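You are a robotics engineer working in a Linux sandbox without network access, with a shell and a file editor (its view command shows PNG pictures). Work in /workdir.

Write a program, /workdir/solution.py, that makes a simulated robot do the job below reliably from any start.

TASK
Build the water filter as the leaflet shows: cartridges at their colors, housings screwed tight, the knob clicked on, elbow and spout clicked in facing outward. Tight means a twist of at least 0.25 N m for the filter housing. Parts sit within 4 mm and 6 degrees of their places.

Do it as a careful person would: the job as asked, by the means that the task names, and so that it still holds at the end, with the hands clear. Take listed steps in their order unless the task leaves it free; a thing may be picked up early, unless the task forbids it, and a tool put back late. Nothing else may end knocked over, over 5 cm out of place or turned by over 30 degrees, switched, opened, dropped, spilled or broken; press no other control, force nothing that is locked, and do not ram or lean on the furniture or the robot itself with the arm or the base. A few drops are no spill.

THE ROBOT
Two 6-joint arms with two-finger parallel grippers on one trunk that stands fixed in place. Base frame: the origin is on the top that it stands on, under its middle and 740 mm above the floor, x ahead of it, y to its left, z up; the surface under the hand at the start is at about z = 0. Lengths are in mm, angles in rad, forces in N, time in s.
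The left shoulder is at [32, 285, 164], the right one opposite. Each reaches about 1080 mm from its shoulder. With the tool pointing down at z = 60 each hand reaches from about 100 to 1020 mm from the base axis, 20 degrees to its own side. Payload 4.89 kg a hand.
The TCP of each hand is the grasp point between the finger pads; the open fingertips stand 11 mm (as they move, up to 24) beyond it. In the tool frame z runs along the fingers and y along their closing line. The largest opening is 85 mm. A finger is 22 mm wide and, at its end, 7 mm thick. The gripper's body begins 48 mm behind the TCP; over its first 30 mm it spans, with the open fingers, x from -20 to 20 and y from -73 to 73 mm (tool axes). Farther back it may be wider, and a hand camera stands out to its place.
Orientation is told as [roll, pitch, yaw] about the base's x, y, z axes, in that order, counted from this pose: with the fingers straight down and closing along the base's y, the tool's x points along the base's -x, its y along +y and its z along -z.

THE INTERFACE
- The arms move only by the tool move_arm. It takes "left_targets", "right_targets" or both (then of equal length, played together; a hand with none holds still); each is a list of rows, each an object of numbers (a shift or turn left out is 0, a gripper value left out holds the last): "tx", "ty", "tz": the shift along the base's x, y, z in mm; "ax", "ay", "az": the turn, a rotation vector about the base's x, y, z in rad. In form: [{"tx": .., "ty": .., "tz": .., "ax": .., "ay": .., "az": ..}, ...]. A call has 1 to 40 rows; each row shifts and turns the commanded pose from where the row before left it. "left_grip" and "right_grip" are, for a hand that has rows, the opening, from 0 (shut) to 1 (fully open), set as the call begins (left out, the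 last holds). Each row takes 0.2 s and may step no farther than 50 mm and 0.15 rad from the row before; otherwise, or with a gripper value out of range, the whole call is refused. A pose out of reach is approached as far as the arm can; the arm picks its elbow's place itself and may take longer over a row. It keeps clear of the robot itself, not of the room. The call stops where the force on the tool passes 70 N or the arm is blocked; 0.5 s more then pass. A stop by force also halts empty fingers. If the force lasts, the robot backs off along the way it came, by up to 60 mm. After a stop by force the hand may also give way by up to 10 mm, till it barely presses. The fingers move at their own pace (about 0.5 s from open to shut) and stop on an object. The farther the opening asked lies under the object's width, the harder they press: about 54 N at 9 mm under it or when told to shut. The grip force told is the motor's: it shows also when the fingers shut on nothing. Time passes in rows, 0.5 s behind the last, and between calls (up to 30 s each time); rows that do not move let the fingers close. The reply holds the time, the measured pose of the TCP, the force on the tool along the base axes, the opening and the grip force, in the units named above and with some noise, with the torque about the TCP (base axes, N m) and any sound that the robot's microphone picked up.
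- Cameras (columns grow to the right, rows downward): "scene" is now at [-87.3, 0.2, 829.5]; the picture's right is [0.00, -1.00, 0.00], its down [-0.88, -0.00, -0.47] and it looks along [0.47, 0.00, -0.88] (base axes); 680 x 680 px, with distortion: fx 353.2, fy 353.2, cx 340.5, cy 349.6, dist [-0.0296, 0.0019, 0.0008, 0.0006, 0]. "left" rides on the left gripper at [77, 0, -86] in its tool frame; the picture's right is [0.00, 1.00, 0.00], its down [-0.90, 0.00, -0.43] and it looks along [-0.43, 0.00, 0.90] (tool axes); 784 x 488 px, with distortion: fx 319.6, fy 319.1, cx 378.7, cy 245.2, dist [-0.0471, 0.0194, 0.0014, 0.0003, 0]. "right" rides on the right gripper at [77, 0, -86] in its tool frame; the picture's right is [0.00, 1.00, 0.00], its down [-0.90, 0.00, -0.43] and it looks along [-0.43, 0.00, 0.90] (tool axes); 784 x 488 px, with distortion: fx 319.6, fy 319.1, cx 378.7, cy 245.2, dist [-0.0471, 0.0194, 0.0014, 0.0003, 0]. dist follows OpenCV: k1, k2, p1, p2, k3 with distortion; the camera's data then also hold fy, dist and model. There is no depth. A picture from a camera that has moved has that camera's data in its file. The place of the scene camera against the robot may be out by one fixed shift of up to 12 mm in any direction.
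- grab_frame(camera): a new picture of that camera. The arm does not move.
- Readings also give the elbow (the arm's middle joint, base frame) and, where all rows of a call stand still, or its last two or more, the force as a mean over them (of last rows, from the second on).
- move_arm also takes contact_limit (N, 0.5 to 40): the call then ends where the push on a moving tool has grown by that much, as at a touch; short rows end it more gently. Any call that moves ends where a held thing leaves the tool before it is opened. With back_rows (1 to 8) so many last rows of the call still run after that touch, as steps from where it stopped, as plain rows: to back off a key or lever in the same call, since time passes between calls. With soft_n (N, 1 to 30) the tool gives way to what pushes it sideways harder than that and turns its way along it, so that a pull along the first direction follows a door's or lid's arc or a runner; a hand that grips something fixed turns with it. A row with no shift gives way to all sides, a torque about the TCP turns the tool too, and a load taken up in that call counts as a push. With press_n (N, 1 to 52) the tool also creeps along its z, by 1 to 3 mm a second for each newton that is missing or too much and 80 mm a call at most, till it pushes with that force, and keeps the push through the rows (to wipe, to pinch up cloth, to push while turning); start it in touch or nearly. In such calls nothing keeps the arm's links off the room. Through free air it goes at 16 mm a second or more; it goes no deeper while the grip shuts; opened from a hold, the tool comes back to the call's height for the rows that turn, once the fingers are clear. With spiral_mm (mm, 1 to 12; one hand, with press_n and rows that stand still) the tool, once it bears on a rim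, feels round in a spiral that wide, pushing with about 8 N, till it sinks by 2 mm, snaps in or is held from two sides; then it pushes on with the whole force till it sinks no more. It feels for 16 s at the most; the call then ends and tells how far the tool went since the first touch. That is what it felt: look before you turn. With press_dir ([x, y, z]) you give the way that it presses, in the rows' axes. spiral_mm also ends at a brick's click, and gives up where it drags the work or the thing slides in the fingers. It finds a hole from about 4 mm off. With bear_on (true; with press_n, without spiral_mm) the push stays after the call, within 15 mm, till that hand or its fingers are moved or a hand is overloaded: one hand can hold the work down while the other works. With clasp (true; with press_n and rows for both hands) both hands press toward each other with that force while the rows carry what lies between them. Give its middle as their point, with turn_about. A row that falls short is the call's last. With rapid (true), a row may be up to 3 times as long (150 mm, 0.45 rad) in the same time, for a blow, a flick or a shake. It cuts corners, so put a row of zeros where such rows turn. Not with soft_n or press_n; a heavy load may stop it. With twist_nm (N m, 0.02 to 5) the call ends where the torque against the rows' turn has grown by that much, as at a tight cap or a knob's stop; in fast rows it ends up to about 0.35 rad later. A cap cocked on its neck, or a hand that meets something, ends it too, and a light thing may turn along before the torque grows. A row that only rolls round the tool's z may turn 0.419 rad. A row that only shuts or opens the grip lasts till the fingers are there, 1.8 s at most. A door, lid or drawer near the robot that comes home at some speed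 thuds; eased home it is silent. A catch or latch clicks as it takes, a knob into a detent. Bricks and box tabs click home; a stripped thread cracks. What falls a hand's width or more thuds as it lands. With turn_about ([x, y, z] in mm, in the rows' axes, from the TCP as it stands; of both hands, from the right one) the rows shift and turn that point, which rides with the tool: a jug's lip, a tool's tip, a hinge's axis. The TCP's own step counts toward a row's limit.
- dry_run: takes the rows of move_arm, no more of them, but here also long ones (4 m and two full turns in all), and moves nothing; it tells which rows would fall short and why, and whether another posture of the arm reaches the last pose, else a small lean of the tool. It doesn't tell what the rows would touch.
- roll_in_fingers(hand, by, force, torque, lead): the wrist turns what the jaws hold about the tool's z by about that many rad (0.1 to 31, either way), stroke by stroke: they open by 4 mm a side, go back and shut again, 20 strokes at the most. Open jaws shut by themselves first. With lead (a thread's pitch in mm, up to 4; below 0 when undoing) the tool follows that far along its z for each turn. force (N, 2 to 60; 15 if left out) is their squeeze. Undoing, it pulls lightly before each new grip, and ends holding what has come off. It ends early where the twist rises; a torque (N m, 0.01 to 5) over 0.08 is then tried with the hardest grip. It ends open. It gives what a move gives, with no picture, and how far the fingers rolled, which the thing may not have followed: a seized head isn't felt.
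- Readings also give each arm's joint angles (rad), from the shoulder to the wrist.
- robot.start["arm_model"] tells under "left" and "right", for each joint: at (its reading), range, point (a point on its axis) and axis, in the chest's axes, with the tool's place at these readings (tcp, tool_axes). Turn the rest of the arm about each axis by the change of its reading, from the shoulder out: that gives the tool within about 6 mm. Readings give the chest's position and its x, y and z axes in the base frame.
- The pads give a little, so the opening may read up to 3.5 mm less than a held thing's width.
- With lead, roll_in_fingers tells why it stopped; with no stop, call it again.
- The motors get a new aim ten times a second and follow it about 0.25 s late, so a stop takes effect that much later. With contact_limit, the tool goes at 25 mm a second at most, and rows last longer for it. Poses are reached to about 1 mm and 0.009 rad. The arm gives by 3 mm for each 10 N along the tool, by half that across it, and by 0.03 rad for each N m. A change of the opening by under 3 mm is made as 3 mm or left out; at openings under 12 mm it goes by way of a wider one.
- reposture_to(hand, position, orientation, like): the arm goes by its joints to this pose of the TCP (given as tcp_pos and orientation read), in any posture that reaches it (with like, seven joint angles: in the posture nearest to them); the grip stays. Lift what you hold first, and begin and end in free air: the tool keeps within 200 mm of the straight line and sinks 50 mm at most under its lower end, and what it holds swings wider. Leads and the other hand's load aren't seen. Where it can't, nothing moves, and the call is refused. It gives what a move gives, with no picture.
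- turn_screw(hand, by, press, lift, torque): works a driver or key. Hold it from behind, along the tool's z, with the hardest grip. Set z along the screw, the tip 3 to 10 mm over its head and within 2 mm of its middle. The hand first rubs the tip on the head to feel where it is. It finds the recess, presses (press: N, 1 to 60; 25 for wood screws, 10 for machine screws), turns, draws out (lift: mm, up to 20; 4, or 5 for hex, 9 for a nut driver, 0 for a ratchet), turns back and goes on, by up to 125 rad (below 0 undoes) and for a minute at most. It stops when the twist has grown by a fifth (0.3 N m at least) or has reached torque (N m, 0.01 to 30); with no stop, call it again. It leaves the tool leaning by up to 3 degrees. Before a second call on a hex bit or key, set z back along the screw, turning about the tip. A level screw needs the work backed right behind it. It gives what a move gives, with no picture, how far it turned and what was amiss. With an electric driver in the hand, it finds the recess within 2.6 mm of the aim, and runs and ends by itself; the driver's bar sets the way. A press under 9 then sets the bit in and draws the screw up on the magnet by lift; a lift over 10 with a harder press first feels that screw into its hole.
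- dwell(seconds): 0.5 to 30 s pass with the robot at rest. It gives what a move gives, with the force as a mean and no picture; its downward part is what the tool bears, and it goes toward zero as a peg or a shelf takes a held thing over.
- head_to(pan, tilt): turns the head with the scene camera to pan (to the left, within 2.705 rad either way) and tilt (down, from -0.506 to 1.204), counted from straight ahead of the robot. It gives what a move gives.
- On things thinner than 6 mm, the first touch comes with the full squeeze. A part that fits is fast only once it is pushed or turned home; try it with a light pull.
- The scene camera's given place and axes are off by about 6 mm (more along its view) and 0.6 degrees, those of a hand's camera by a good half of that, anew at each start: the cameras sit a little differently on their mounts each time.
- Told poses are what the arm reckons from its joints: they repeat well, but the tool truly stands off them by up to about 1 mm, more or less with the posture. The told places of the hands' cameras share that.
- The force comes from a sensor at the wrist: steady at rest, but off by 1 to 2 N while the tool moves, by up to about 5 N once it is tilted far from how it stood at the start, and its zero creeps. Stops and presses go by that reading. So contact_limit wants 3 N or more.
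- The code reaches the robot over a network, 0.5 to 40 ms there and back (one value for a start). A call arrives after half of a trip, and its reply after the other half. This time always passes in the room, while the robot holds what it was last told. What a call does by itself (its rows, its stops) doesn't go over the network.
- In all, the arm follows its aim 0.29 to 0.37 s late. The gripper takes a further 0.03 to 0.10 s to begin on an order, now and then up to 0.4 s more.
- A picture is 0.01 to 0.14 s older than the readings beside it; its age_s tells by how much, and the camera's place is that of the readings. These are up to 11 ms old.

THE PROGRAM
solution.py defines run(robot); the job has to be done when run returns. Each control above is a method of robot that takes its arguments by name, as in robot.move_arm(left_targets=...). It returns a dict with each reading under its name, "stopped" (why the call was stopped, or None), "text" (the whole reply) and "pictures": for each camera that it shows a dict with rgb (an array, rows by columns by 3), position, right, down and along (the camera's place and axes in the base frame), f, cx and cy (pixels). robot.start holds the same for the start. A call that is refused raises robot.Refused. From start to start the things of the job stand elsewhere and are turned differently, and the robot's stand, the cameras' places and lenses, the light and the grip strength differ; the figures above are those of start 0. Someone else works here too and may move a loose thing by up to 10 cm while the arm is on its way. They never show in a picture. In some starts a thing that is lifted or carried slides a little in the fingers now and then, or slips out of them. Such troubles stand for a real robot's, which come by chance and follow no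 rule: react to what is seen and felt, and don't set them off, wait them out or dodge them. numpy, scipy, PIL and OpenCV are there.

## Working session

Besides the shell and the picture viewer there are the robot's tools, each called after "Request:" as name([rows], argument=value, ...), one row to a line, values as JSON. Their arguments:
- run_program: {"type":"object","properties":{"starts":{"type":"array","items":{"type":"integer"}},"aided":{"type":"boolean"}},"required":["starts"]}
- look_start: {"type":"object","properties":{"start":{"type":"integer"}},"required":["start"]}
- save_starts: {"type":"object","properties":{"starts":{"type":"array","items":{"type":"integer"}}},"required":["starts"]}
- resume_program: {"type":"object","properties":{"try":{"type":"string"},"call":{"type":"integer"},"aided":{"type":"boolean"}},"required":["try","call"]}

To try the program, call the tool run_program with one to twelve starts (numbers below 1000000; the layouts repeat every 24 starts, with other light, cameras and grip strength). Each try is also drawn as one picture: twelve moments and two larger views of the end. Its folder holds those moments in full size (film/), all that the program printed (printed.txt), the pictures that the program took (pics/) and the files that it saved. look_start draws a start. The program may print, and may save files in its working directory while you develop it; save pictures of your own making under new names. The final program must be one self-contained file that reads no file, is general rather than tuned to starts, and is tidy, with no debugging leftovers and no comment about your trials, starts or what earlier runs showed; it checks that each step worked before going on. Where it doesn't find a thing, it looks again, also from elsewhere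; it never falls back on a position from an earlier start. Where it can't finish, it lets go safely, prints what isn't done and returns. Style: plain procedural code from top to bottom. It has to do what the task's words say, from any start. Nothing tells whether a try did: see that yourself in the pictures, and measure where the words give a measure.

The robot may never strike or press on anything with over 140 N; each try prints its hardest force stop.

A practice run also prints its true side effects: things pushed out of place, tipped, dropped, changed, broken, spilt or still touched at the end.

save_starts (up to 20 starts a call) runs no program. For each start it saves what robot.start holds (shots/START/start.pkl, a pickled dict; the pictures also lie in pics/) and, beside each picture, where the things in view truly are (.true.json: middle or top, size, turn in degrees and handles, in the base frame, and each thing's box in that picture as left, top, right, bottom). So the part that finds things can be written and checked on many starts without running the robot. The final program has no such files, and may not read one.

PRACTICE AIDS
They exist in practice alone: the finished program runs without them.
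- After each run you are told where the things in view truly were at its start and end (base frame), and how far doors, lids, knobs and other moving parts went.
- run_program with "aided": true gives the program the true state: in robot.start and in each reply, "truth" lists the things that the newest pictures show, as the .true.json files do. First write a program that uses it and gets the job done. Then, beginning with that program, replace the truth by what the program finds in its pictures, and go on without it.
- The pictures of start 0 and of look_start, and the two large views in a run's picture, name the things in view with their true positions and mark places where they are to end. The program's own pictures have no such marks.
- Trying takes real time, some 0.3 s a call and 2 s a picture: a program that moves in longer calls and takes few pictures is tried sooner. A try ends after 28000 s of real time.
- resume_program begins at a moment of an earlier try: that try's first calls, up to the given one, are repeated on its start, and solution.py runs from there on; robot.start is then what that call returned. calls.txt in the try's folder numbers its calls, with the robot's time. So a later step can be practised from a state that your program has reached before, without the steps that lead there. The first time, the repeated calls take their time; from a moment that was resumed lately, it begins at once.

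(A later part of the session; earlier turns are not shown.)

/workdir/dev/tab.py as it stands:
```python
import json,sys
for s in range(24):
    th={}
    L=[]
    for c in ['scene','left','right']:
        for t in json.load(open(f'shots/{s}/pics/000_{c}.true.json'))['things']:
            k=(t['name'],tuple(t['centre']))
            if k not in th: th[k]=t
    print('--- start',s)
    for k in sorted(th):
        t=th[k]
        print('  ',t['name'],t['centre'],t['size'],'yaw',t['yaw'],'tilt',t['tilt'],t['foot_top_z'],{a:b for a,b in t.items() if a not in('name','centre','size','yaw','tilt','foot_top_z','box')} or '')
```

```bash
cd /workdir; python3 dev/tab.py | sed 's/\.0//g' | tail -n +231 | cut -c1-110; python3 - <<'E'
import cv2,numpy as np
for g in range(4):
    ims=[]
    for s in range(g*6,g*6+6):
        im=cv2.imread(f'/workdir/shots/{s}/pics/000_scene.png')[160:520,80:620]
        cv2.putText(im,str(s),(5,25),0,0.9,(0,255,255),2)
        ims.append(im)
    o=np.vstack([np.hstack(ims[0:2]),np.hstack(ims[2:4]),np.hstack(ims[4:6])])
    cv2.imwrite(f'/workdir/view/all{g}.png',cv2.resize(o,None,fx=1.4,fy=1.4,interpolation=cv2.INTER_CUBIC))
E
```

```text
   water filter leaflet [641, 40, 133] [420, 193, 265] yaw -90 tilt 0 [0, 265] 
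   white filter cartridge [209, 194, 45] [37, 37, 90] yaw -127 tilt 0 [0, 90] 
--- start 15
   black filter cartridge [413, 349, 45] [37, 37, 90] yaw -156 tilt 0 [0, 90] 
   filter housing [285, 269, 28] [56, 56, 114] yaw -54 tilt 91 [-1, 56] 
   filter housing [436, 139, 28] [56, 56, 114] yaw 137 tilt 91 [-1, 56] 
   filter housing [447, 256, 28] [56, 56, 114] yaw 16 tilt 91 [-1, 56] 
   filter spout [415, -452, 10] [84, 28, 161] yaw -40 tilt 95 [-12, 33] 
   flow knob [387, -182, 11] [27, 27, 22] yaw -24 tilt 0 [0, 22] 
   green filter cartridge [155, 230, 45] [37, 37, 90] yaw -85 tilt 0 [0, 90] 
   inlet elbow [387, -310, 9] [40, 22, 45] yaw 102 tilt 90 [-5, 24] 
   seal rest [218, -334, 6] [220, 22, 12] yaw -53 tilt 0 [0, 12] 
   seal ring [168, -266, 15] [54, 54, 5] yaw -53 tilt 0 [12, 17] 
   seal ring [218, -334, 15] [54, 54, 5] yaw -53 tilt 0 [12, 17] 
   seal ring [268, -402, 15] [54, 54, 5] yaw -53 tilt 0 [12, 17] 
   spout holder [469, -449, 11] [110, 52, 22] yaw -106 tilt 0 [0, 22] 
   water filter base [252, -41, 33] [370, 104, 65] yaw 17 tilt 0 [0, 65] 
   water filter leaflet [623, -129, 133] [420, 193, 265] yaw -93 tilt 0 [0, 265] 
   white filter cartridge [301, 131, 45] [37, 37, 90] yaw -28 tilt 0 [0, 90] 
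--- start 16
   black filter cartridge [265, 316, 45] [37, 37, 90] yaw 2 tilt 0 [0, 90] 
   filter housing [398, 84, 28] [56, 56, 114] yaw 24 tilt 91 [-1, 56] 
   filter housing [462, 352, 28] [56, 56, 114] yaw 109 tilt 91 [-1, 56] 
   filter housing [570, 224, 28] [56, 56, 114] yaw -77 tilt 91 [-1, 56] 
   filter spout [550, -441, 10] [84, 28, 161] yaw 82 tilt 95 [-12, 33] 
   flow knob [319, -282, 11] [27, 27, 22] yaw 82 tilt 0 [0, 22] 
   green filter cartridge [332, 285, 45] [37, 37, 90] yaw 176 tilt 0 [0, 90] 
   inlet elbow [420, -253, 9] [40, 22, 45] yaw -172 tilt 90 [-5, 24] 
   seal rest [280, -442, 6] [220, 22, 12] yaw -77 tilt 0 [0, 12] 
   seal ring [261, -360, 15] [54, 54, 5] yaw -77 tilt 0 [12, 17] 
   seal ring [280, -442, 15] [54, 54, 5] yaw -77 tilt 0 [12, 17] 
   seal ring [299, -524, 15] [54, 54, 5] yaw -77 tilt 0 [12, 17] 
   spout holder [526, -393, 11] [110, 52, 22] yaw -84 tilt 0 [0, 22] 
   water filter base [177, -68, 33] [370, 104, 65] yaw 75 tilt 0 [0, 65] 
   water filter leaflet [610, -87, 133] [420, 193, 265] yaw -86 tilt 0 [0, 265] 
   white filter cartridge [425, 211, 45] [37, 37, 90] yaw 116 tilt 0 [0, 90] 
--- start 17
   black filter cartridge [403, 467, 45] [37, 37, 90] yaw 73 tilt 0 [0, 90] 
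   filter housing [351, 279, 57] [56, 56, 114] yaw -97 tilt 0 [0, 114] 
   filter housing [361, 160, 28] [56, 56, 114] yaw 98 tilt 91 [-1, 56] 
   filter housing [507, 278, 28] [56, 56, 114] yaw 110 tilt 91 [-1, 56] 
   filter spout [427, -505, 10] [84, 28, 161] yaw -139 tilt 95 [-12, 33] 
   flow knob [294, -354, 11] [27, 27, 22] yaw -49 tilt 0 [0, 22] 
   green filter cartridge [243, 269, 45] [37, 37, 90] yaw -44 tilt 0 [0, 90] 
   inlet elbow [416, -424, 9] [40, 22, 45] yaw 146 tilt 90 [-5, 24] 
   seal rest [207, -280, 6] [220, 22, 12] yaw -82 tilt 0 [0, 12] 
   seal ring [195, -196, 15] [54, 54, 5] yaw -82 tilt 0 [12, 17] 
   seal ring [207, -280, 15] [54, 54, 5] yaw -82 tilt 0 [12, 17] 
   seal ring [220, -363, 15] [54, 54, 5] yaw -82 tilt 0 [12, 17] 
   spout holder [447, -345, 11] [110, 52, 22] yaw -90 tilt 0 [0, 22] 
   water filter base [293, -4, 33] [370, 104, 65] yaw -7 tilt 0 [0, 65] 
   water filter leaflet [608, -67, 133] [420, 193, 265] yaw -87 tilt 0 [0, 265] 
   white filter cartridge [149, 120, 45] [37, 37, 90] yaw 116 tilt 0 [0, 90] 
--- start 18
   black filter cartridge [273, 471, 45] [37, 37, 90] yaw 110 tilt 0 [0, 90] 
   filter housing [315, 182, 28] [56, 56, 114] yaw -94 tilt 91 [-1, 56] 
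   filter housing [379, 379, 28] [56, 56, 114] yaw -35 tilt 91 [-1, 56] 
   filter housing [426, 263, 57] [56, 56, 114] yaw -94 tilt 0 [0, 114] 
   filter spout [487, -435, 89] [84, 28, 161] yaw -97 tilt 0 [8, 169] 
   flow knob [353, -60, 11] [27, 27, 22] yaw 148 tilt 0 [0, 22] 
   green filter cartridge [177, 356, 45] [37, 37, 90] yaw 7 tilt 0 [0, 90] 
   inlet elbow [438, -126, 9] [40, 22, 45] yaw -161 tilt 90 [-5, 24] 
   seal rest [314, -321, 6] [220, 22, 12] yaw -98 tilt 0 [0, 12] 
   seal ring [302, -404, 15] [54, 54, 5] yaw -98 tilt 0 [12, 17] 
   seal ring [314, -321, 15] [54, 54, 5] yaw -98 tilt 0 [12, 17] 
   seal ring [326, -237, 15] [54, 54, 5] yaw -98 tilt 0 [12, 17] 
   spout holder [504, -380, 11] [110, 52, 22] yaw -117 tilt 0 [0, 22] 
   water filter base [152, -38, 33] [370, 104, 65] yaw -92 tilt 0 [0, 65] 
   water filter leaflet [590, -45, 133] [420, 193, 265] yaw -90 tilt 0 [0, 265] 
   white filter cartridge [260, 303, 45] [37, 37, 90] yaw 141 tilt 0 [0, 90] 
--- start 19
   filter housing [248, 234, 28] [56, 56, 114] yaw 9 tilt 91 [-1, 56] 
   filter housing [424, 511, 28] [56, 56, 114] yaw 53 tilt 91 [-1, 56] 
   filter housing [447, 343, 28] [56, 56, 114] yaw 156 tilt 91 [-1, 56] 
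   filter spout [444, -324, 10] [84, 28, 161] yaw 138 tilt 95 [-12, 33] 
   flow knob [434, -173, 11] [27, 27, 22] yaw 45 tilt 0 [0, 22] 
   inlet elbow [590, -149, 9] [40, 22, 45] yaw -108 tilt 90 [-5, 24] 
   seal ring [84, -128, 15] [54, 54, 5] yaw -54 tilt 0 [12, 17] 
   seal ring [134, -196, 15] [54, 54, 5] yaw -54 tilt 0 [12, 17] 
   seal ring [183, -264, 15] [54, 54, 5] yaw -54 tilt 0 [12, 17] 
   spout holder [407, -275, 11] [110, 52, 22] yaw -89 tilt 0 [0, 22] 
   water filter base [307, 54, 33] [370, 104, 65] yaw 26 tilt 0 [0, 65] 
   water filter leaflet [638, 130, 133] [420, 193, 265] yaw -92 tilt 0 [0, 265] 
   white filter cartridge [329, 319, 45] [37, 37, 90] yaw 71 tilt 0 [0, 90] 
--- start 20
   filter housing [374, 397, 28] [56, 56, 114] yaw 161 tilt 91 [-1, 56] 
   filter housing [411, 494, 28] [56, 56, 114] yaw -12 tilt 91 [-1, 56] 
   filter housing [446, 299, 28] [56, 56, 114] yaw -6 tilt 91 [-1, 56] 
   filter spout [578, -244, 10] [84, 28, 161] yaw 38 tilt 95 [-12, 33] 
   flow knob [321, -128, 11] [27, 27, 22] yaw -137 tilt 0 [0, 22] 
   green filter cartridge [211, 334, 45] [37, 37, 90] yaw -4 tilt 0 [0, 90] 
   inlet elbow [318, -210, 9] [40, 22, 45] yaw -116 tilt 90 [-5, 24] 
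   seal ring [146, -129, 15] [54, 54, 5] yaw -87 tilt 0 [12, 17] 
   seal ring [151, -214, 15] [54, 54, 5] yaw -87 tilt 0 [12, 17] 
   seal ring [155, -298, 15] [54, 54, 5] yaw -87 tilt 0 [12, 17] 
   spout holder [447, -245, 11] [110, 52, 22] yaw -90 tilt 0 [0, 22] 
   water filter base [304, 62, 33] [370, 104, 65] yaw 150 tilt 0 [0, 65] 
   water filter leaflet [641, 90, 133] [420, 193, 265] yaw -90 tilt 0 [0, 265] 
   white filter cartridge [267, 253, 45] [37, 37, 90] yaw 73 tilt 0 [0, 90] 
--- start 21
   black filter cartridge [254, 398, 45] [37, 37, 90] yaw 167 tilt 0 [0, 90] 
   filter housing [274, 249, 28] [56, 56, 114] yaw 82 tilt 91 [-1, 56] 
   filter housing [369, 64, 28] [56, 56, 114] yaw -92 tilt 91 [-1, 56] 
   filter housing [412, 212, 28] [56, 56, 114] yaw 20 tilt 91 [-1, 56] 
   filter spout [444, -447, 10] [84, 28, 161] yaw -16 tilt 94 [-12, 32] 
   flow knob [306, -276, 11] [27, 27, 22] yaw 88 tilt 0 [0, 22] 
   green filter cartridge [120, 179, 45] [37, 37, 90] yaw -76 tilt 0 [0, 90] 
   inlet elbow [428, -294, 9] [40, 22, 45] yaw 72 tilt 90 [-5, 24] 
   seal rest [241, -395, 6] [220, 22, 12] yaw -92 tilt 0 [0, 12] 
   seal ring [238, -479, 15] [54, 54, 5] yaw -92 tilt 0 [12, 17] 
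   seal ring [241, -395, 15] [54, 54, 5] yaw -92 tilt 0 [12, 17] 
   seal ring [244, -311, 15] [54, 54, 5] yaw -92 tilt 0 [12, 17] 
   spout holder [483, -433, 11] [110, 52, 22] yaw -71 tilt 0 [0, 22] 
   water filter base [287, -140, 33] [370, 104, 65] yaw -13 tilt 0 [0, 65] 
   water filter leaflet [643, -104, 133] [420, 193, 265] yaw -88 tilt 0 [0, 265] 
   white filter cartridge [212, 85, 45] [37, 37, 90] yaw -28 tilt 0 [0, 90] 
--- start 22
   filter housing [418, 247, 28] [56, 56, 114] yaw 121 tilt 91 [-1, 56] 
   filter housing [457, 423, 28] [56, 56, 114] yaw -135 tilt 91 [-1, 56] 
   filter housing [551, 264, 28] [56, 56, 114] yaw -110 tilt 91 [-1, 56] 
   filter spout [622, -389, 10] [84, 28, 161] yaw 117 tilt 95 [-12, 33] 
   flow knob [437, -254, 11] [27, 27, 22] yaw 163 tilt 0 [0, 22] 
   green filter cartridge [244, 366, 45] [37, 37, 90] yaw 137 tilt 0 [0, 90] 
   inlet elbow [555, -309, 9] [40, 22, 45] yaw -102 tilt 90 [-5, 24] 
   seal ring [159, -276, 15] [54, 54, 5] yaw -53 tilt 0 [12, 17] 
   seal ring [210, -343, 15] [54, 54, 5] yaw -53 tilt 0 [12, 17] 
   seal ring [261, -410, 15] [54, 54, 5] yaw -53 tilt 0 [12, 17] 
   spout holder [449, -344, 11] [110, 52, 22] yaw -97 tilt 0 [0, 22] 
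   water filter base [324, -11, 33] [370, 104, 65] yaw 46 tilt 0 [0, 65] 
   water filter leaflet [618, -34, 133] [420, 193, 265] yaw -92 tilt 0 [0, 265] 
   white filter cartridge [260, 237, 45] [37, 37, 90] yaw -76 tilt 0 [0, 90] 
--- start 23
   filter housing [361, 482, 28] [56, 56, 114] yaw 16 tilt 91 [-1, 56] 
   filter housing [389, 326, 28] [56, 56, 114] yaw 128 tilt 91 [-1, 56] 
   filter housing [498, 496, 28] [56, 56, 114] yaw -4 tilt 91 [-1, 56] 
   filter spout [456, -380, 10] [84, 28, 161] yaw 36 tilt 95 [-12, 33] 
   flow knob [313, -197, 11] [27, 27, 22] yaw 61 tilt 0 [0, 22] 
   green filter cartridge [201, 362, 45] [37, 37, 90] yaw 53 tilt 0 [0, 90] 
   inlet elbow [530, -181, 9] [40, 22, 45] yaw 100 tilt 90 [-5, 24] 
   seal ring [249, -190, 15] [54, 54, 5] yaw -88 tilt 0 [12, 17] 
   seal ring [252, -274, 15] [54, 54, 5] yaw -88 tilt 0 [12, 17] 
   seal ring [255, -358, 15] [54, 54, 5] yaw -88 tilt 0 [12, 17] 
   spout holder [447, -245, 11] [110, 52, 22] yaw -90 tilt 0 [0, 22] 
   water filter base [280, 44, 33] [370, 104, 65] yaw 145 tilt 0 [0, 65] 
   water filter leaflet [603, 91, 133] [420, 193, 265] yaw -84 tilt 0 [0, 265] 
   white filter cartridge [244, 251, 45] [37, 37, 90] yaw -92 tilt 0 [0, 90] 
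```

View /workdir/view/all0.png

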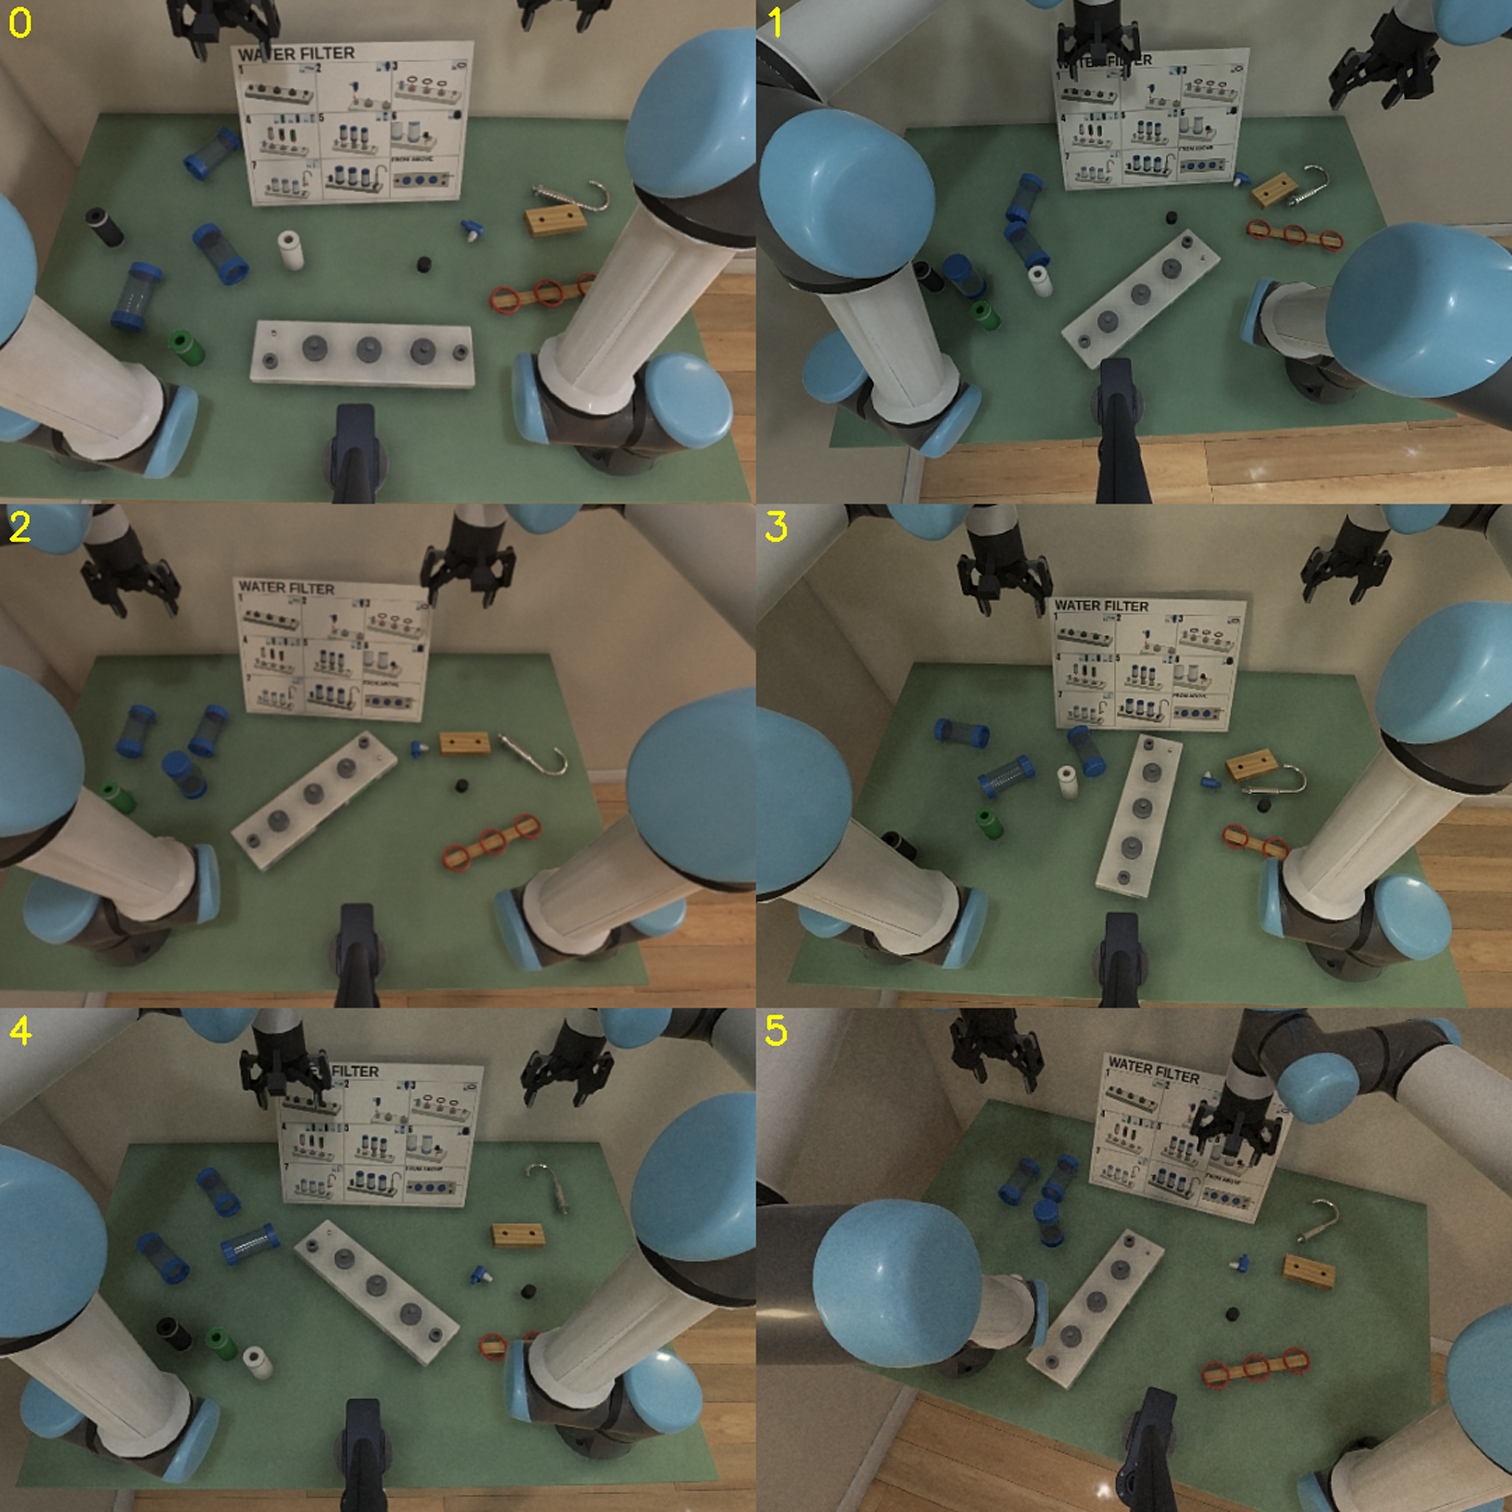

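View /workdir/view/all1.png

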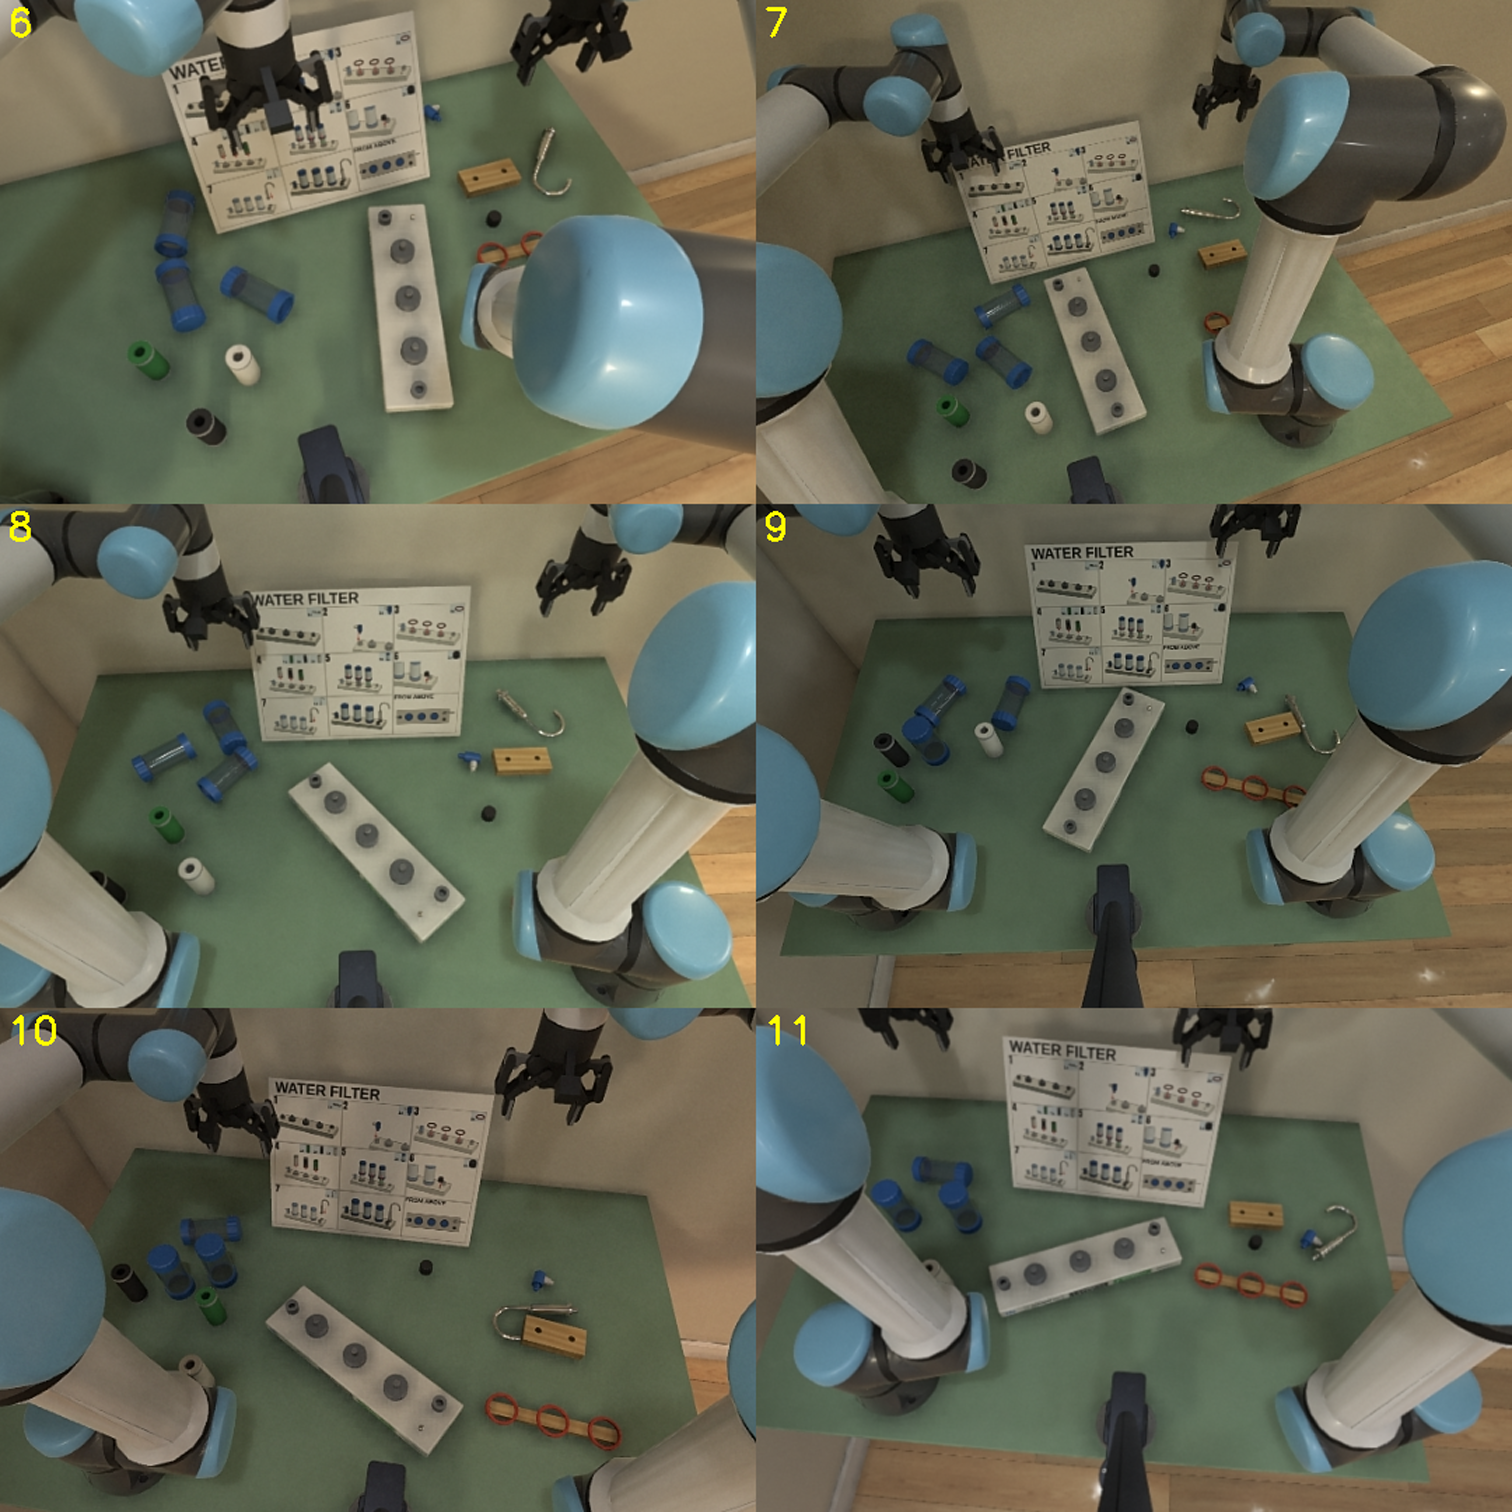

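View /workdir/view/all2.png

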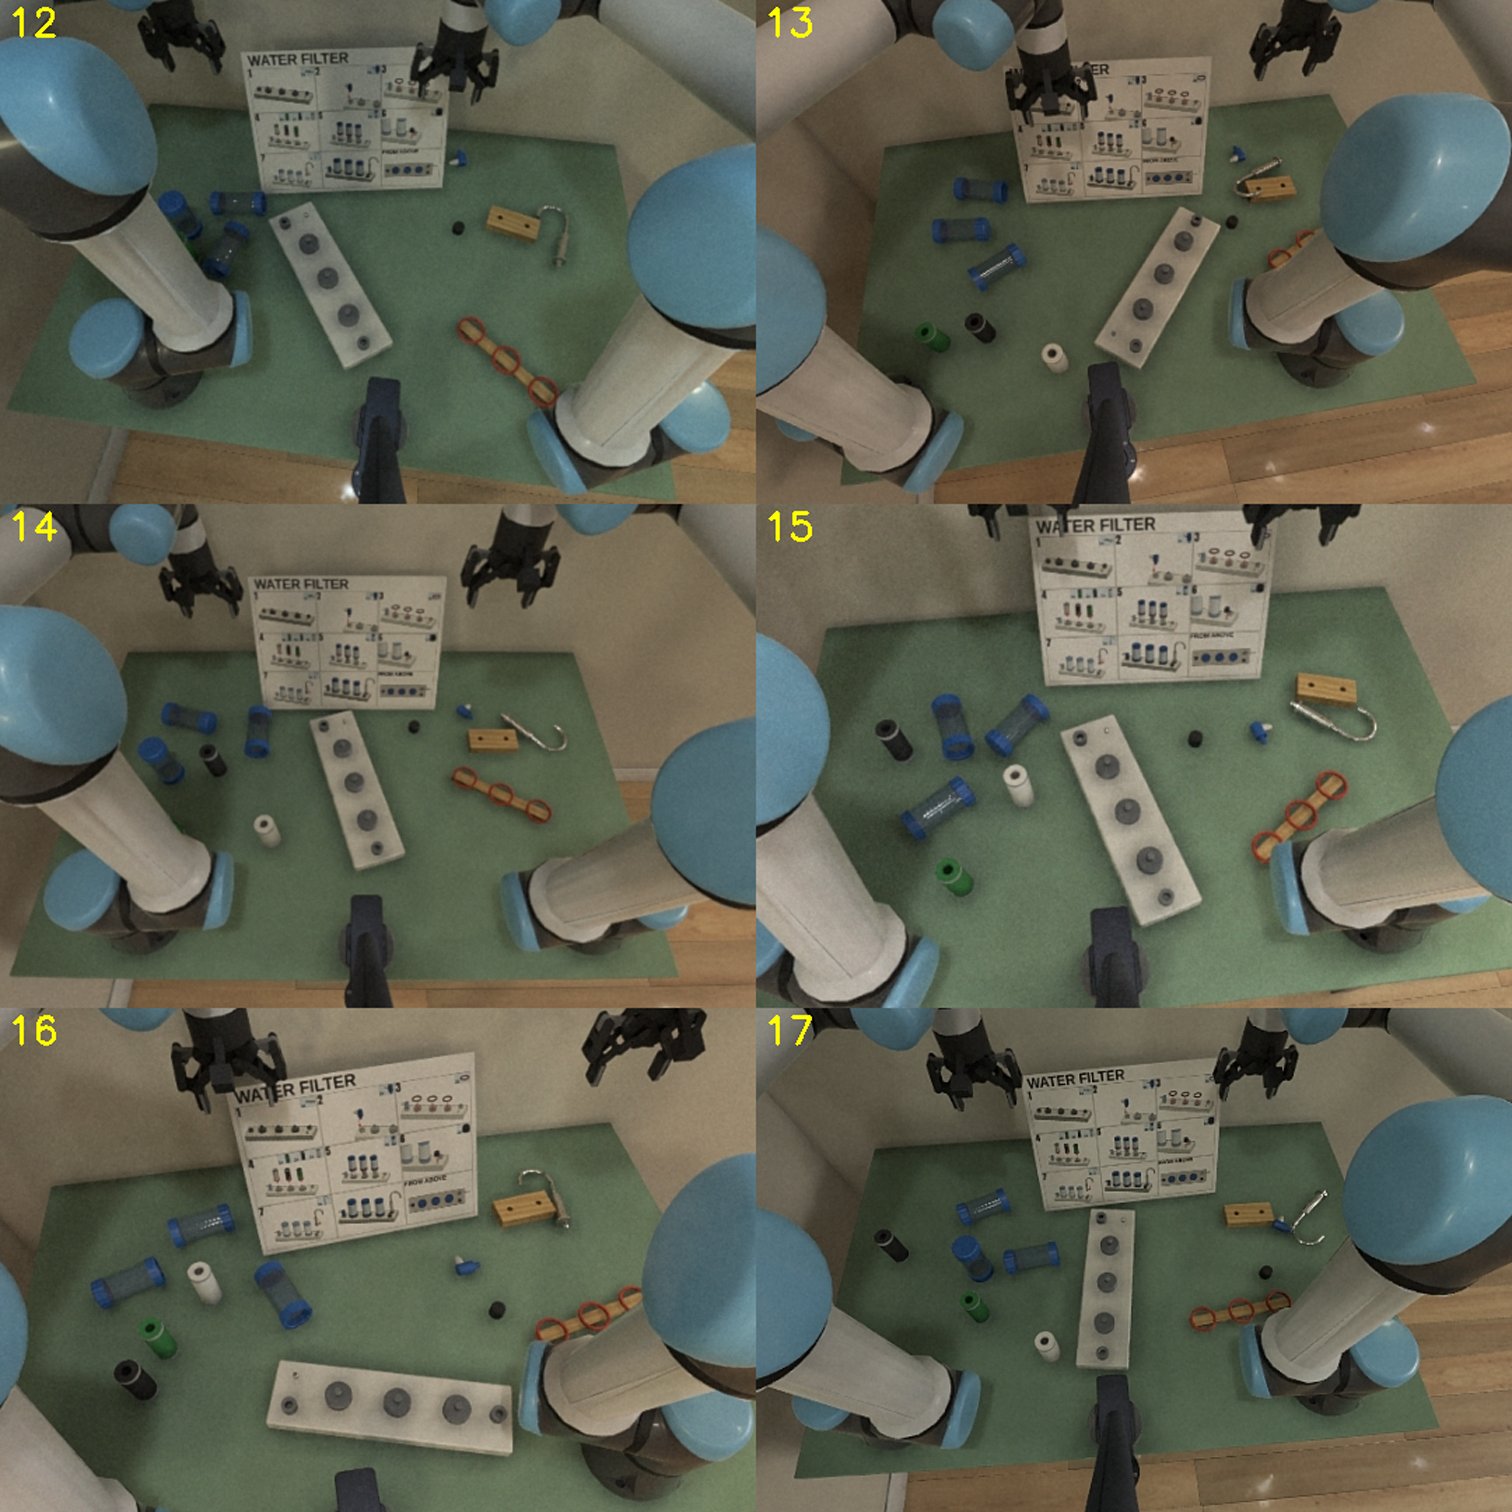

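View /workdir/view/all3.png

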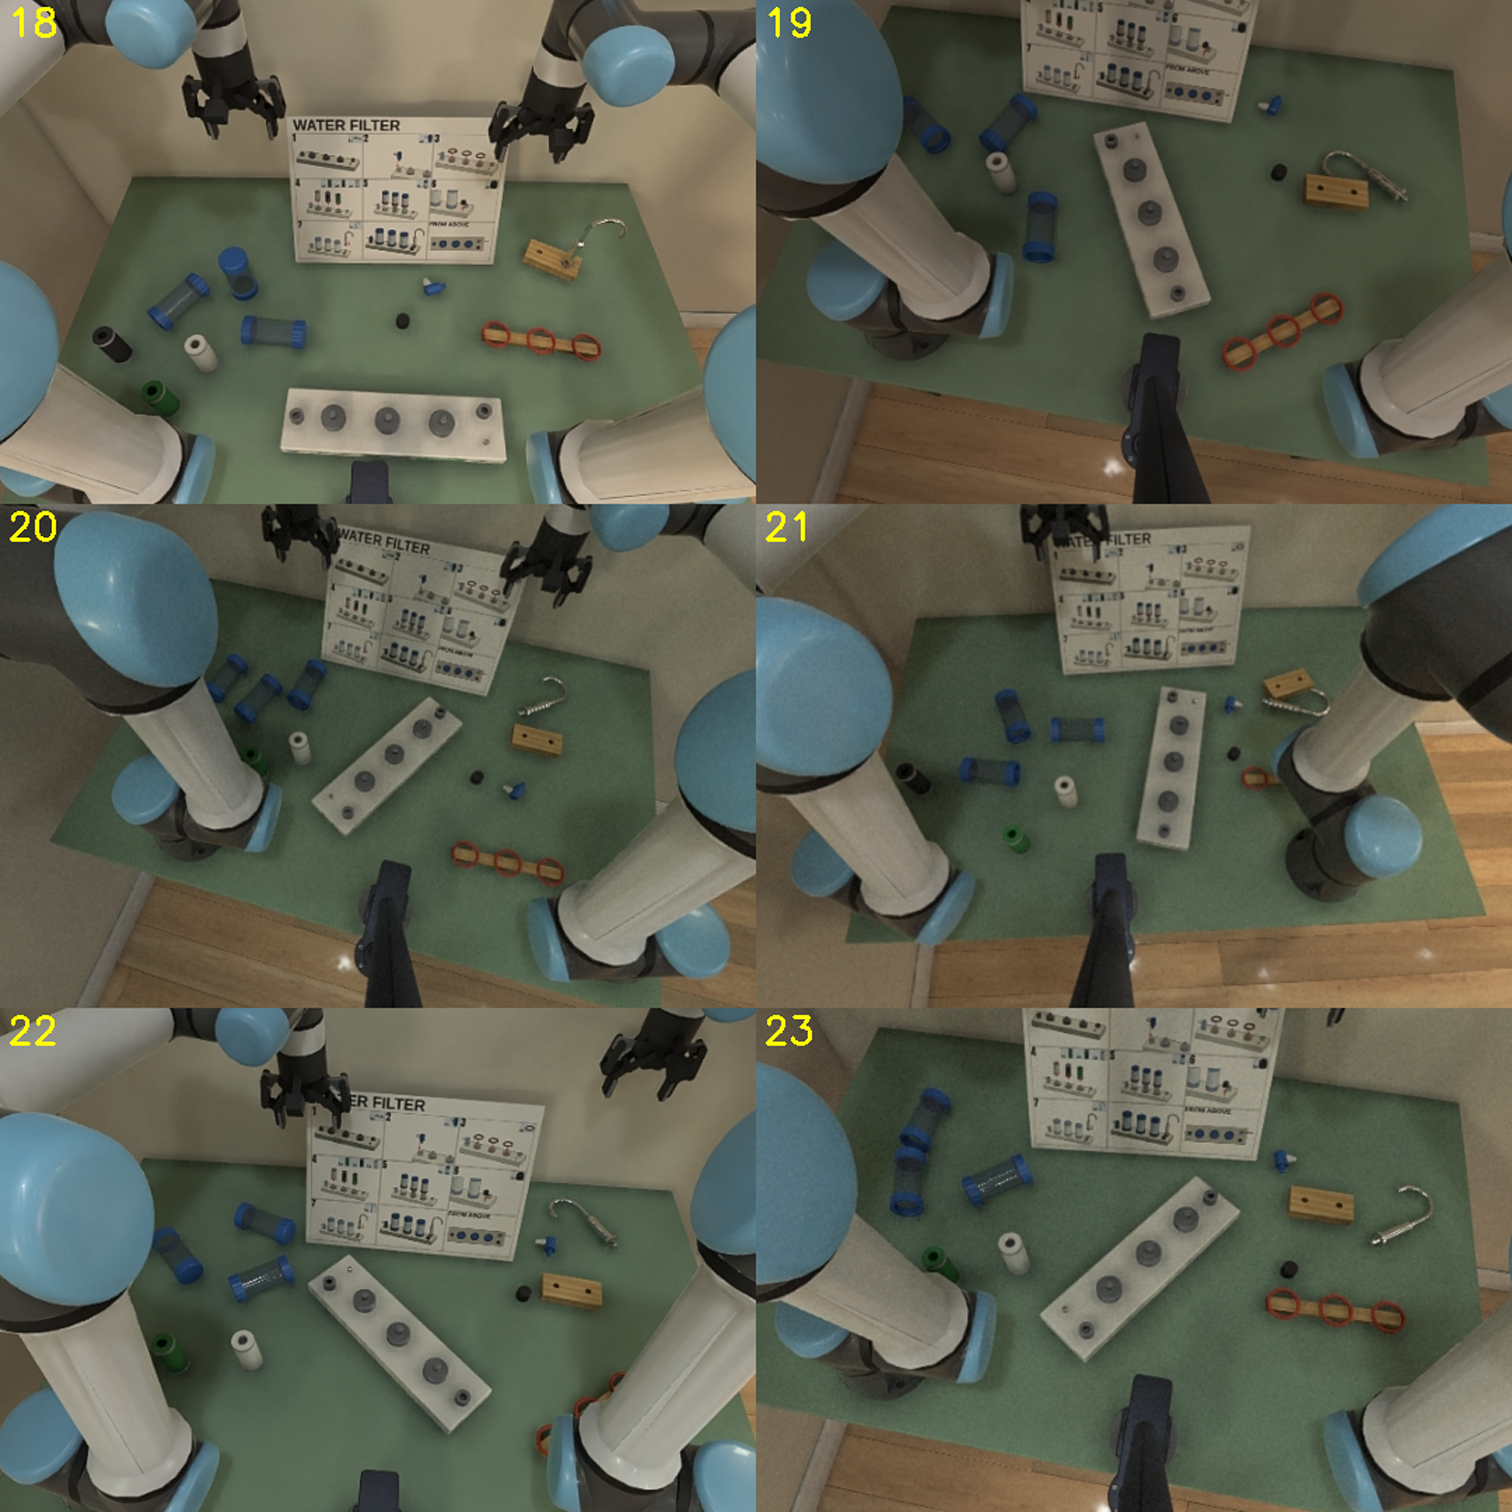

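```bash
cd /workdir; cat > dev/xlib.py <<'E'
import numpy as np, cv2, pickle, time
from scipy.spatial.transform import Rotation as Rot
np.set_printoptions(precision=2, suppress=True, linewidth=160)
R0 = np.diag([-1.0, 1.0, -1.0])
S = {}
def note(r):
    S['r'] = r
    return r
def pose(h):
    r = S['r']
    return np.array(r[h+'_tcp_pos'], float), Rot.from_euler('xyz', r[h+'_orientation']).as_matrix() @ R0
def rz(a): return Rot.from_rotvec([0,0,a]).as_matrix()
def ry(a): return Rot.from_rotvec([0,a,0]).as_matrix()
def rx(a): return Rot.from_rotvec([a,0,0]).as_matrix()
def rows_to(p0,Ra,p1,Rb,step=45,turn=0.14):
    d=np.array(p1)-p0; w=Rot.from_matrix(Rb@Ra.T).as_rotvec()
    n=int(max(1,np.ceil(np.linalg.norm(d)/step),np.ceil(np.linalg.norm(w)/turn)))
    return [dict(zip(('tx','ty','tz','ax','ay','az'),map(float,np.r_[d,w]/n))) for _ in range(n)]
def go(robot,h,p=None,R=None,grip=None,step=45,turn=0.14,**kw):
    p0,Ra=pose(h)
    p=p0 if p is None else np.array(p,float); R=Ra if R is None else R
    rows=rows_to(p0,Ra,p,R,step,turn)
    while rows:
        a={h+'_targets':rows[:40]}; rows=rows[40:]
        if grip is not None: a[h+'_grip']=grip
        r=note(robot.move_arm(**a,**kw))
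        if r['stopped']: print('STOPPED',r['stopped']); break
    p1,R1=pose(h)
    print(h,'go',p,'err',p1-p,np.degrees(Rot.from_matrix(R1@R.T).as_rotvec()),'F',r[h+'_force'],'w',r[h+'_gripper_width'],'q',r[h+'_joint angles'])
    return r
CAM=np.array([77,0,-86.]); CR=np.array([[0,1,0],[-0.9025,0,-0.4307],[-0.4307,0,0.9025]]).T
def look(robot,h,target,dist,yaw,pitch,name):
    # pitch: camera's angle from straight down
    R=rz(yaw)@ry(-(pitch-np.radians(25.5)))@R0
    along=R@CR[:,2]
    c=np.array(target,float)-dist*along
    go(robot,h,c-R@CAM,R)
    return snap(robot,h,name)
def snap(robot,cam,name):
    r=robot.grab_frame(camera=cam)
    p=r['pictures'][cam]
    pickle.dump({'pic':p,'truth':r.get('truth'),'read':{k:v for k,v in r.items() if k not in('pictures','truth')}},open(name+'.pkl','wb'))
    return r
E
cat > dev/x1.py <<'E'
def run(robot):
    note(robot.start)
    print(robot.start['truth'])
    print([m for m in dir(robot)])
    D=np.radians
    r=go(robot,'left',[420,186,340]); print(r['text']); print(r.keys(), r['pictures'].keys())
    r=look(robot,'left',[594,10,133],260,0,D(54),'leaf0'); print(r['text'],r.keys())
    look(robot,'left',[594+20,110,133+28],170,0,D(54),'leaf1')
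    look(robot,'left',[594+20,-90,133+28],170,0,D(54),'leaf2')
    look(robot,'left',[594-40,-90,133-56],170,0,D(54),'leaf3')
    look(robot,'left',[594-40,110,133-56],170,0,D(54),'leaf4')
    go(robot,'left',[350,100,300],R0)
    look(robot,'left',[177,-10,40],280,D(0),D(5),'base0')
    look(robot,'left',[177,100,40],170,D(-90),D(25),'base1')
    go(robot,'left',[300,100,250],rz(D(-150))@R0)
    look(robot,'left',[220,-10,20],250,D(-175),D(60),'base2')
    go(robot,'left',[300,100,250],rz(D(-90))@R0)
    look(robot,'left',[364,258,28],180,D(0),D(25),'hous0')
    look(robot,'left',[364,258,28],180,D(39),D(50),'hous1')
    look(robot,'left',[358,122,60],170,D(0),D(25),'cart0')
    go(robot,'left',[400,300,300],R0)
    look(robot,'right',[432,-217,9],150,D(0),D(25),'elb0')
    look(robot,'right',[354,-124,9],150,D(0),D(25),'knob0')
    look(robot,'right',[296,-349,15],170,D(0),D(15),'ring0')
    look(robot,'right',[510,-420,15],190,D(0),D(15),'spout0')
E
cat dev/xlib.py dev/x1.py > solution.py
```

```text
(no output)
```

Request:
run_program(starts=[0], aided=true)

```text
start 0: the program ran to its end; ended at 39 s after 35 calls; force stops 0; side effects: none; picture: runs/004_start0/film.png
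truly, at the start (base frame, mm): water filter base middle [177.0, -10.0, 33.0], turned 89.0 degrees; seal ring middle [281.0, -266.0, 15.0], turned -80.0 degrees; white filter cartridge middle [358.0, 122.0, 45.0], turned 51.0 degrees; seal ring middle [296.0, -349.0, 15.0], turned -80.0 degrees; black filter cartridge middle [404.0, 474.0, 45.0], turned -133.0 degrees; seal ring middle [311.0, -432.0, 15.0], turned -80.0 degrees; green filter cartridge middle [172.0, 278.0, 45.0], turned 60.0 degrees; filter housing middle [364.0, 258.0, 28.0], turned 39.0 degrees; filter housing middle [272.0, 393.0, 28.0], turned 173.0 degrees; filter housing middle [604.0, 307.0, 28.0], turned -35.0 degrees; inlet elbow middle [432.0, -217.0, 9.0], turned -32.0 degrees; flow knob middle [354.0, -124.0, 11.0], turned -126.0 degrees; filter spout middle [533.0, -439.0, 10.0], turned -20.0 degrees; water filter leaflet middle [594.0, 10.0, 133.0], turned -87.0 degrees; spout holder middle [457.0, -389.0, 11.0], turned -79.0 degrees
truly, at the end (base frame, mm): water filter base middle [177.0, -10.0, 33.0], turned 89.0 degrees; seal ring middle [281.0, -266.0, 15.0], turned -80.0 degrees; white filter cartridge middle [358.0, 122.0, 45.0], turned 51.0 degrees; seal ring middle [296.0, -349.0, 15.0], turned -80.0 degrees; black filter cartridge middle [404.0, 474.0, 45.0], turned -133.0 degrees; seal ring middle [311.0, -432.0, 15.0], turned -80.0 degrees; green filter cartridge middle [172.0, 278.0, 45.0], turned 60.0 degrees; filter housing middle [364.0, 258.0, 28.0], turned 39.0 degrees; filter housing middle [272.0, 393.0, 28.0], turned 173.0 degrees; filter housing middle [604.0, 307.0, 28.0], turned -35.0 degrees; inlet elbow middle [432.0, -217.0, 9.0], turned -32.0 degrees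; flow knob middle [354.0, -124.0, 11.0], turned -126.0 degrees; filter spout middle [533.0, -439.0, 10.0], turned -20.0 degrees; spout holder middle [457.0, -389.0, 11.0], turned -79.0 degrees; seal rest middle [296.0, -349.0, 6.0], turned -80.0 degrees; water filter leaflet middle [594.0, 10.0, 133.0], turned -87.0 degrees
2   0.54] [-0.1  -0.26 -0.05] F [-0.1, -0.4, 0.8] w 85.2 q [0.689, 0.45, 0.0, 1.515, 2.367, 1.881, 0.625]
left go [525.15 -90.   138.06] err [ 0.15 -0.4   0.14] [-0.1   0.14 -0.05] F [0.1, -0.4, 0.4] w 85.2 q [0.75, 0.471, 0.0, 1.723, 2.571, 1.899, 0.686]
left go [525.15 110.   138.06] err [0.35 1.   0.34] [-0.1   0.02  0.12] F [-0.2, -1.1, 0.5] w 85.2 q [0.433, 0.185, 0.0, 2.162, 2.805, 1.772, 0.389]
left go [350. 100. 300.] err [ 0.2  0.  -0.3] [ 0.4  -0.   -0.11] F [-0.2, -0.8, -0.9] w 85.2 q [0.522, -0.185, 0.0, 1.857, 1.67, 1.576, 0.52]
left go [194.54 -10.   211.41] err [ 0.16 -0.5  -0.21] [-0.   -0.1  -0.11] F [1.2, 0.1, 0.8] w 85.2 q [0.819, -0.009, 0.0, 1.908, 1.649, 1.312, 0.785]
left go [177.    95.63 107.39] err [-0.4  -0.93 -0.19] [0.02 0.   0.1 ] F [0.1, -0.6, 0.3] w 85.2 q [0.833, -0.232, 0.0, 2.423, 2.182, 1.576, -0.737]
left go [300. 100. 250.] err [ 0.   0.8 -0.1] [0.13 0.01 0.11] F [0.3, -0.5, -0.2] w 85.2 q [0.585, -0.253, 0.0, 2.039, 1.785, 1.573, -2.032]
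left go [323.97  -0.9  117.69] err [-0.27 -0.9  -0.39] [ 0.1  -0.11 -0.16] F [0.9, 0.8, 0.3] w 85.2 q [0.562, 0.319, 0.0, 1.794, 1.613, 1.223, -2.583]
left go [300. 100. 250.] err [-0.2  0.6  0.8] [0.  0.  0.1] F [0.0, -0.2, -0.2] w 85.2 q [0.585, -0.255, 0.0, 2.037, 1.782, 1.571, -0.984]
left go [364.14 258.   104.45] err [ 0.46 -0.5   0.55] [ 0.11 -0.04 -0.12] F [0.5, -1.1, 0.5] w 85.2 q [0.093, -0.23, 0.0, 2.428, 2.189, 1.571, 0.091]
left go [338.99 237.75  97.35] err [-0.09 -0.35 -0.65] [-0.15 -0.23  0.07] F [0.3, -0.2, 0.6] w 85.2 q [0.449, -0.195, 0.0, 2.574, 2.578, 1.953, 1.091]
left go [362.37 122.   127.39] err [-0.07  0.5   0.11] [ 0.11  0.19 -0.17] F [0.5, -0.1, 0.6] w 85.2 q [0.454, -0.051, 0.0, 2.21, 2.149, 1.566, 0.45]
left go [400. 300. 300.] err [-0.2  0.1  0.3] [-0.11  0.11 -0.17] F [0.2, -1.2, -0.3] w 85.2 q [-0.042, -0.379, 0.0, 1.991, 1.611, 1.569, -0.047]
right go [ 444.83 -217.     58.26] err [-0.23 -0.4   0.64] [-0.23 -0.1   0.  ] F [0.3, 0.6, -0.3] w 85.2 q [0.173, 0.11, 0.0, 2.276, 2.377, 1.573, 0.173]
right go [ 366.83 -124.     58.26] err [-0.03  0.4  -0.26] [ 0.11 -0.1  -0.  ] F [0.1, -0.3, 0.1] w 85.2 q [0.445, 0.093, 0.0, 2.3, 2.386, 1.567, 0.445]
right go [ 312.   -349.     80.61] err [ 0.7   0.1  -0.01] [ 0.17 -0.07 -0.15] F [-0.6, 0.9, -1.0] w 85.2 q [-0.223, -0.346, 0.0, 2.534, 2.011, 1.607, -0.218]
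right go [ 520.82 -420.     99.92] err [ 0.48 -0.8   0.28] [0.   0.21 0.  ] F [0.1, -0.2, -0.3] w 85.2 q [-0.269, 0.168, 0.0, 2.023, 2.009, 1.62, -0.264]
```

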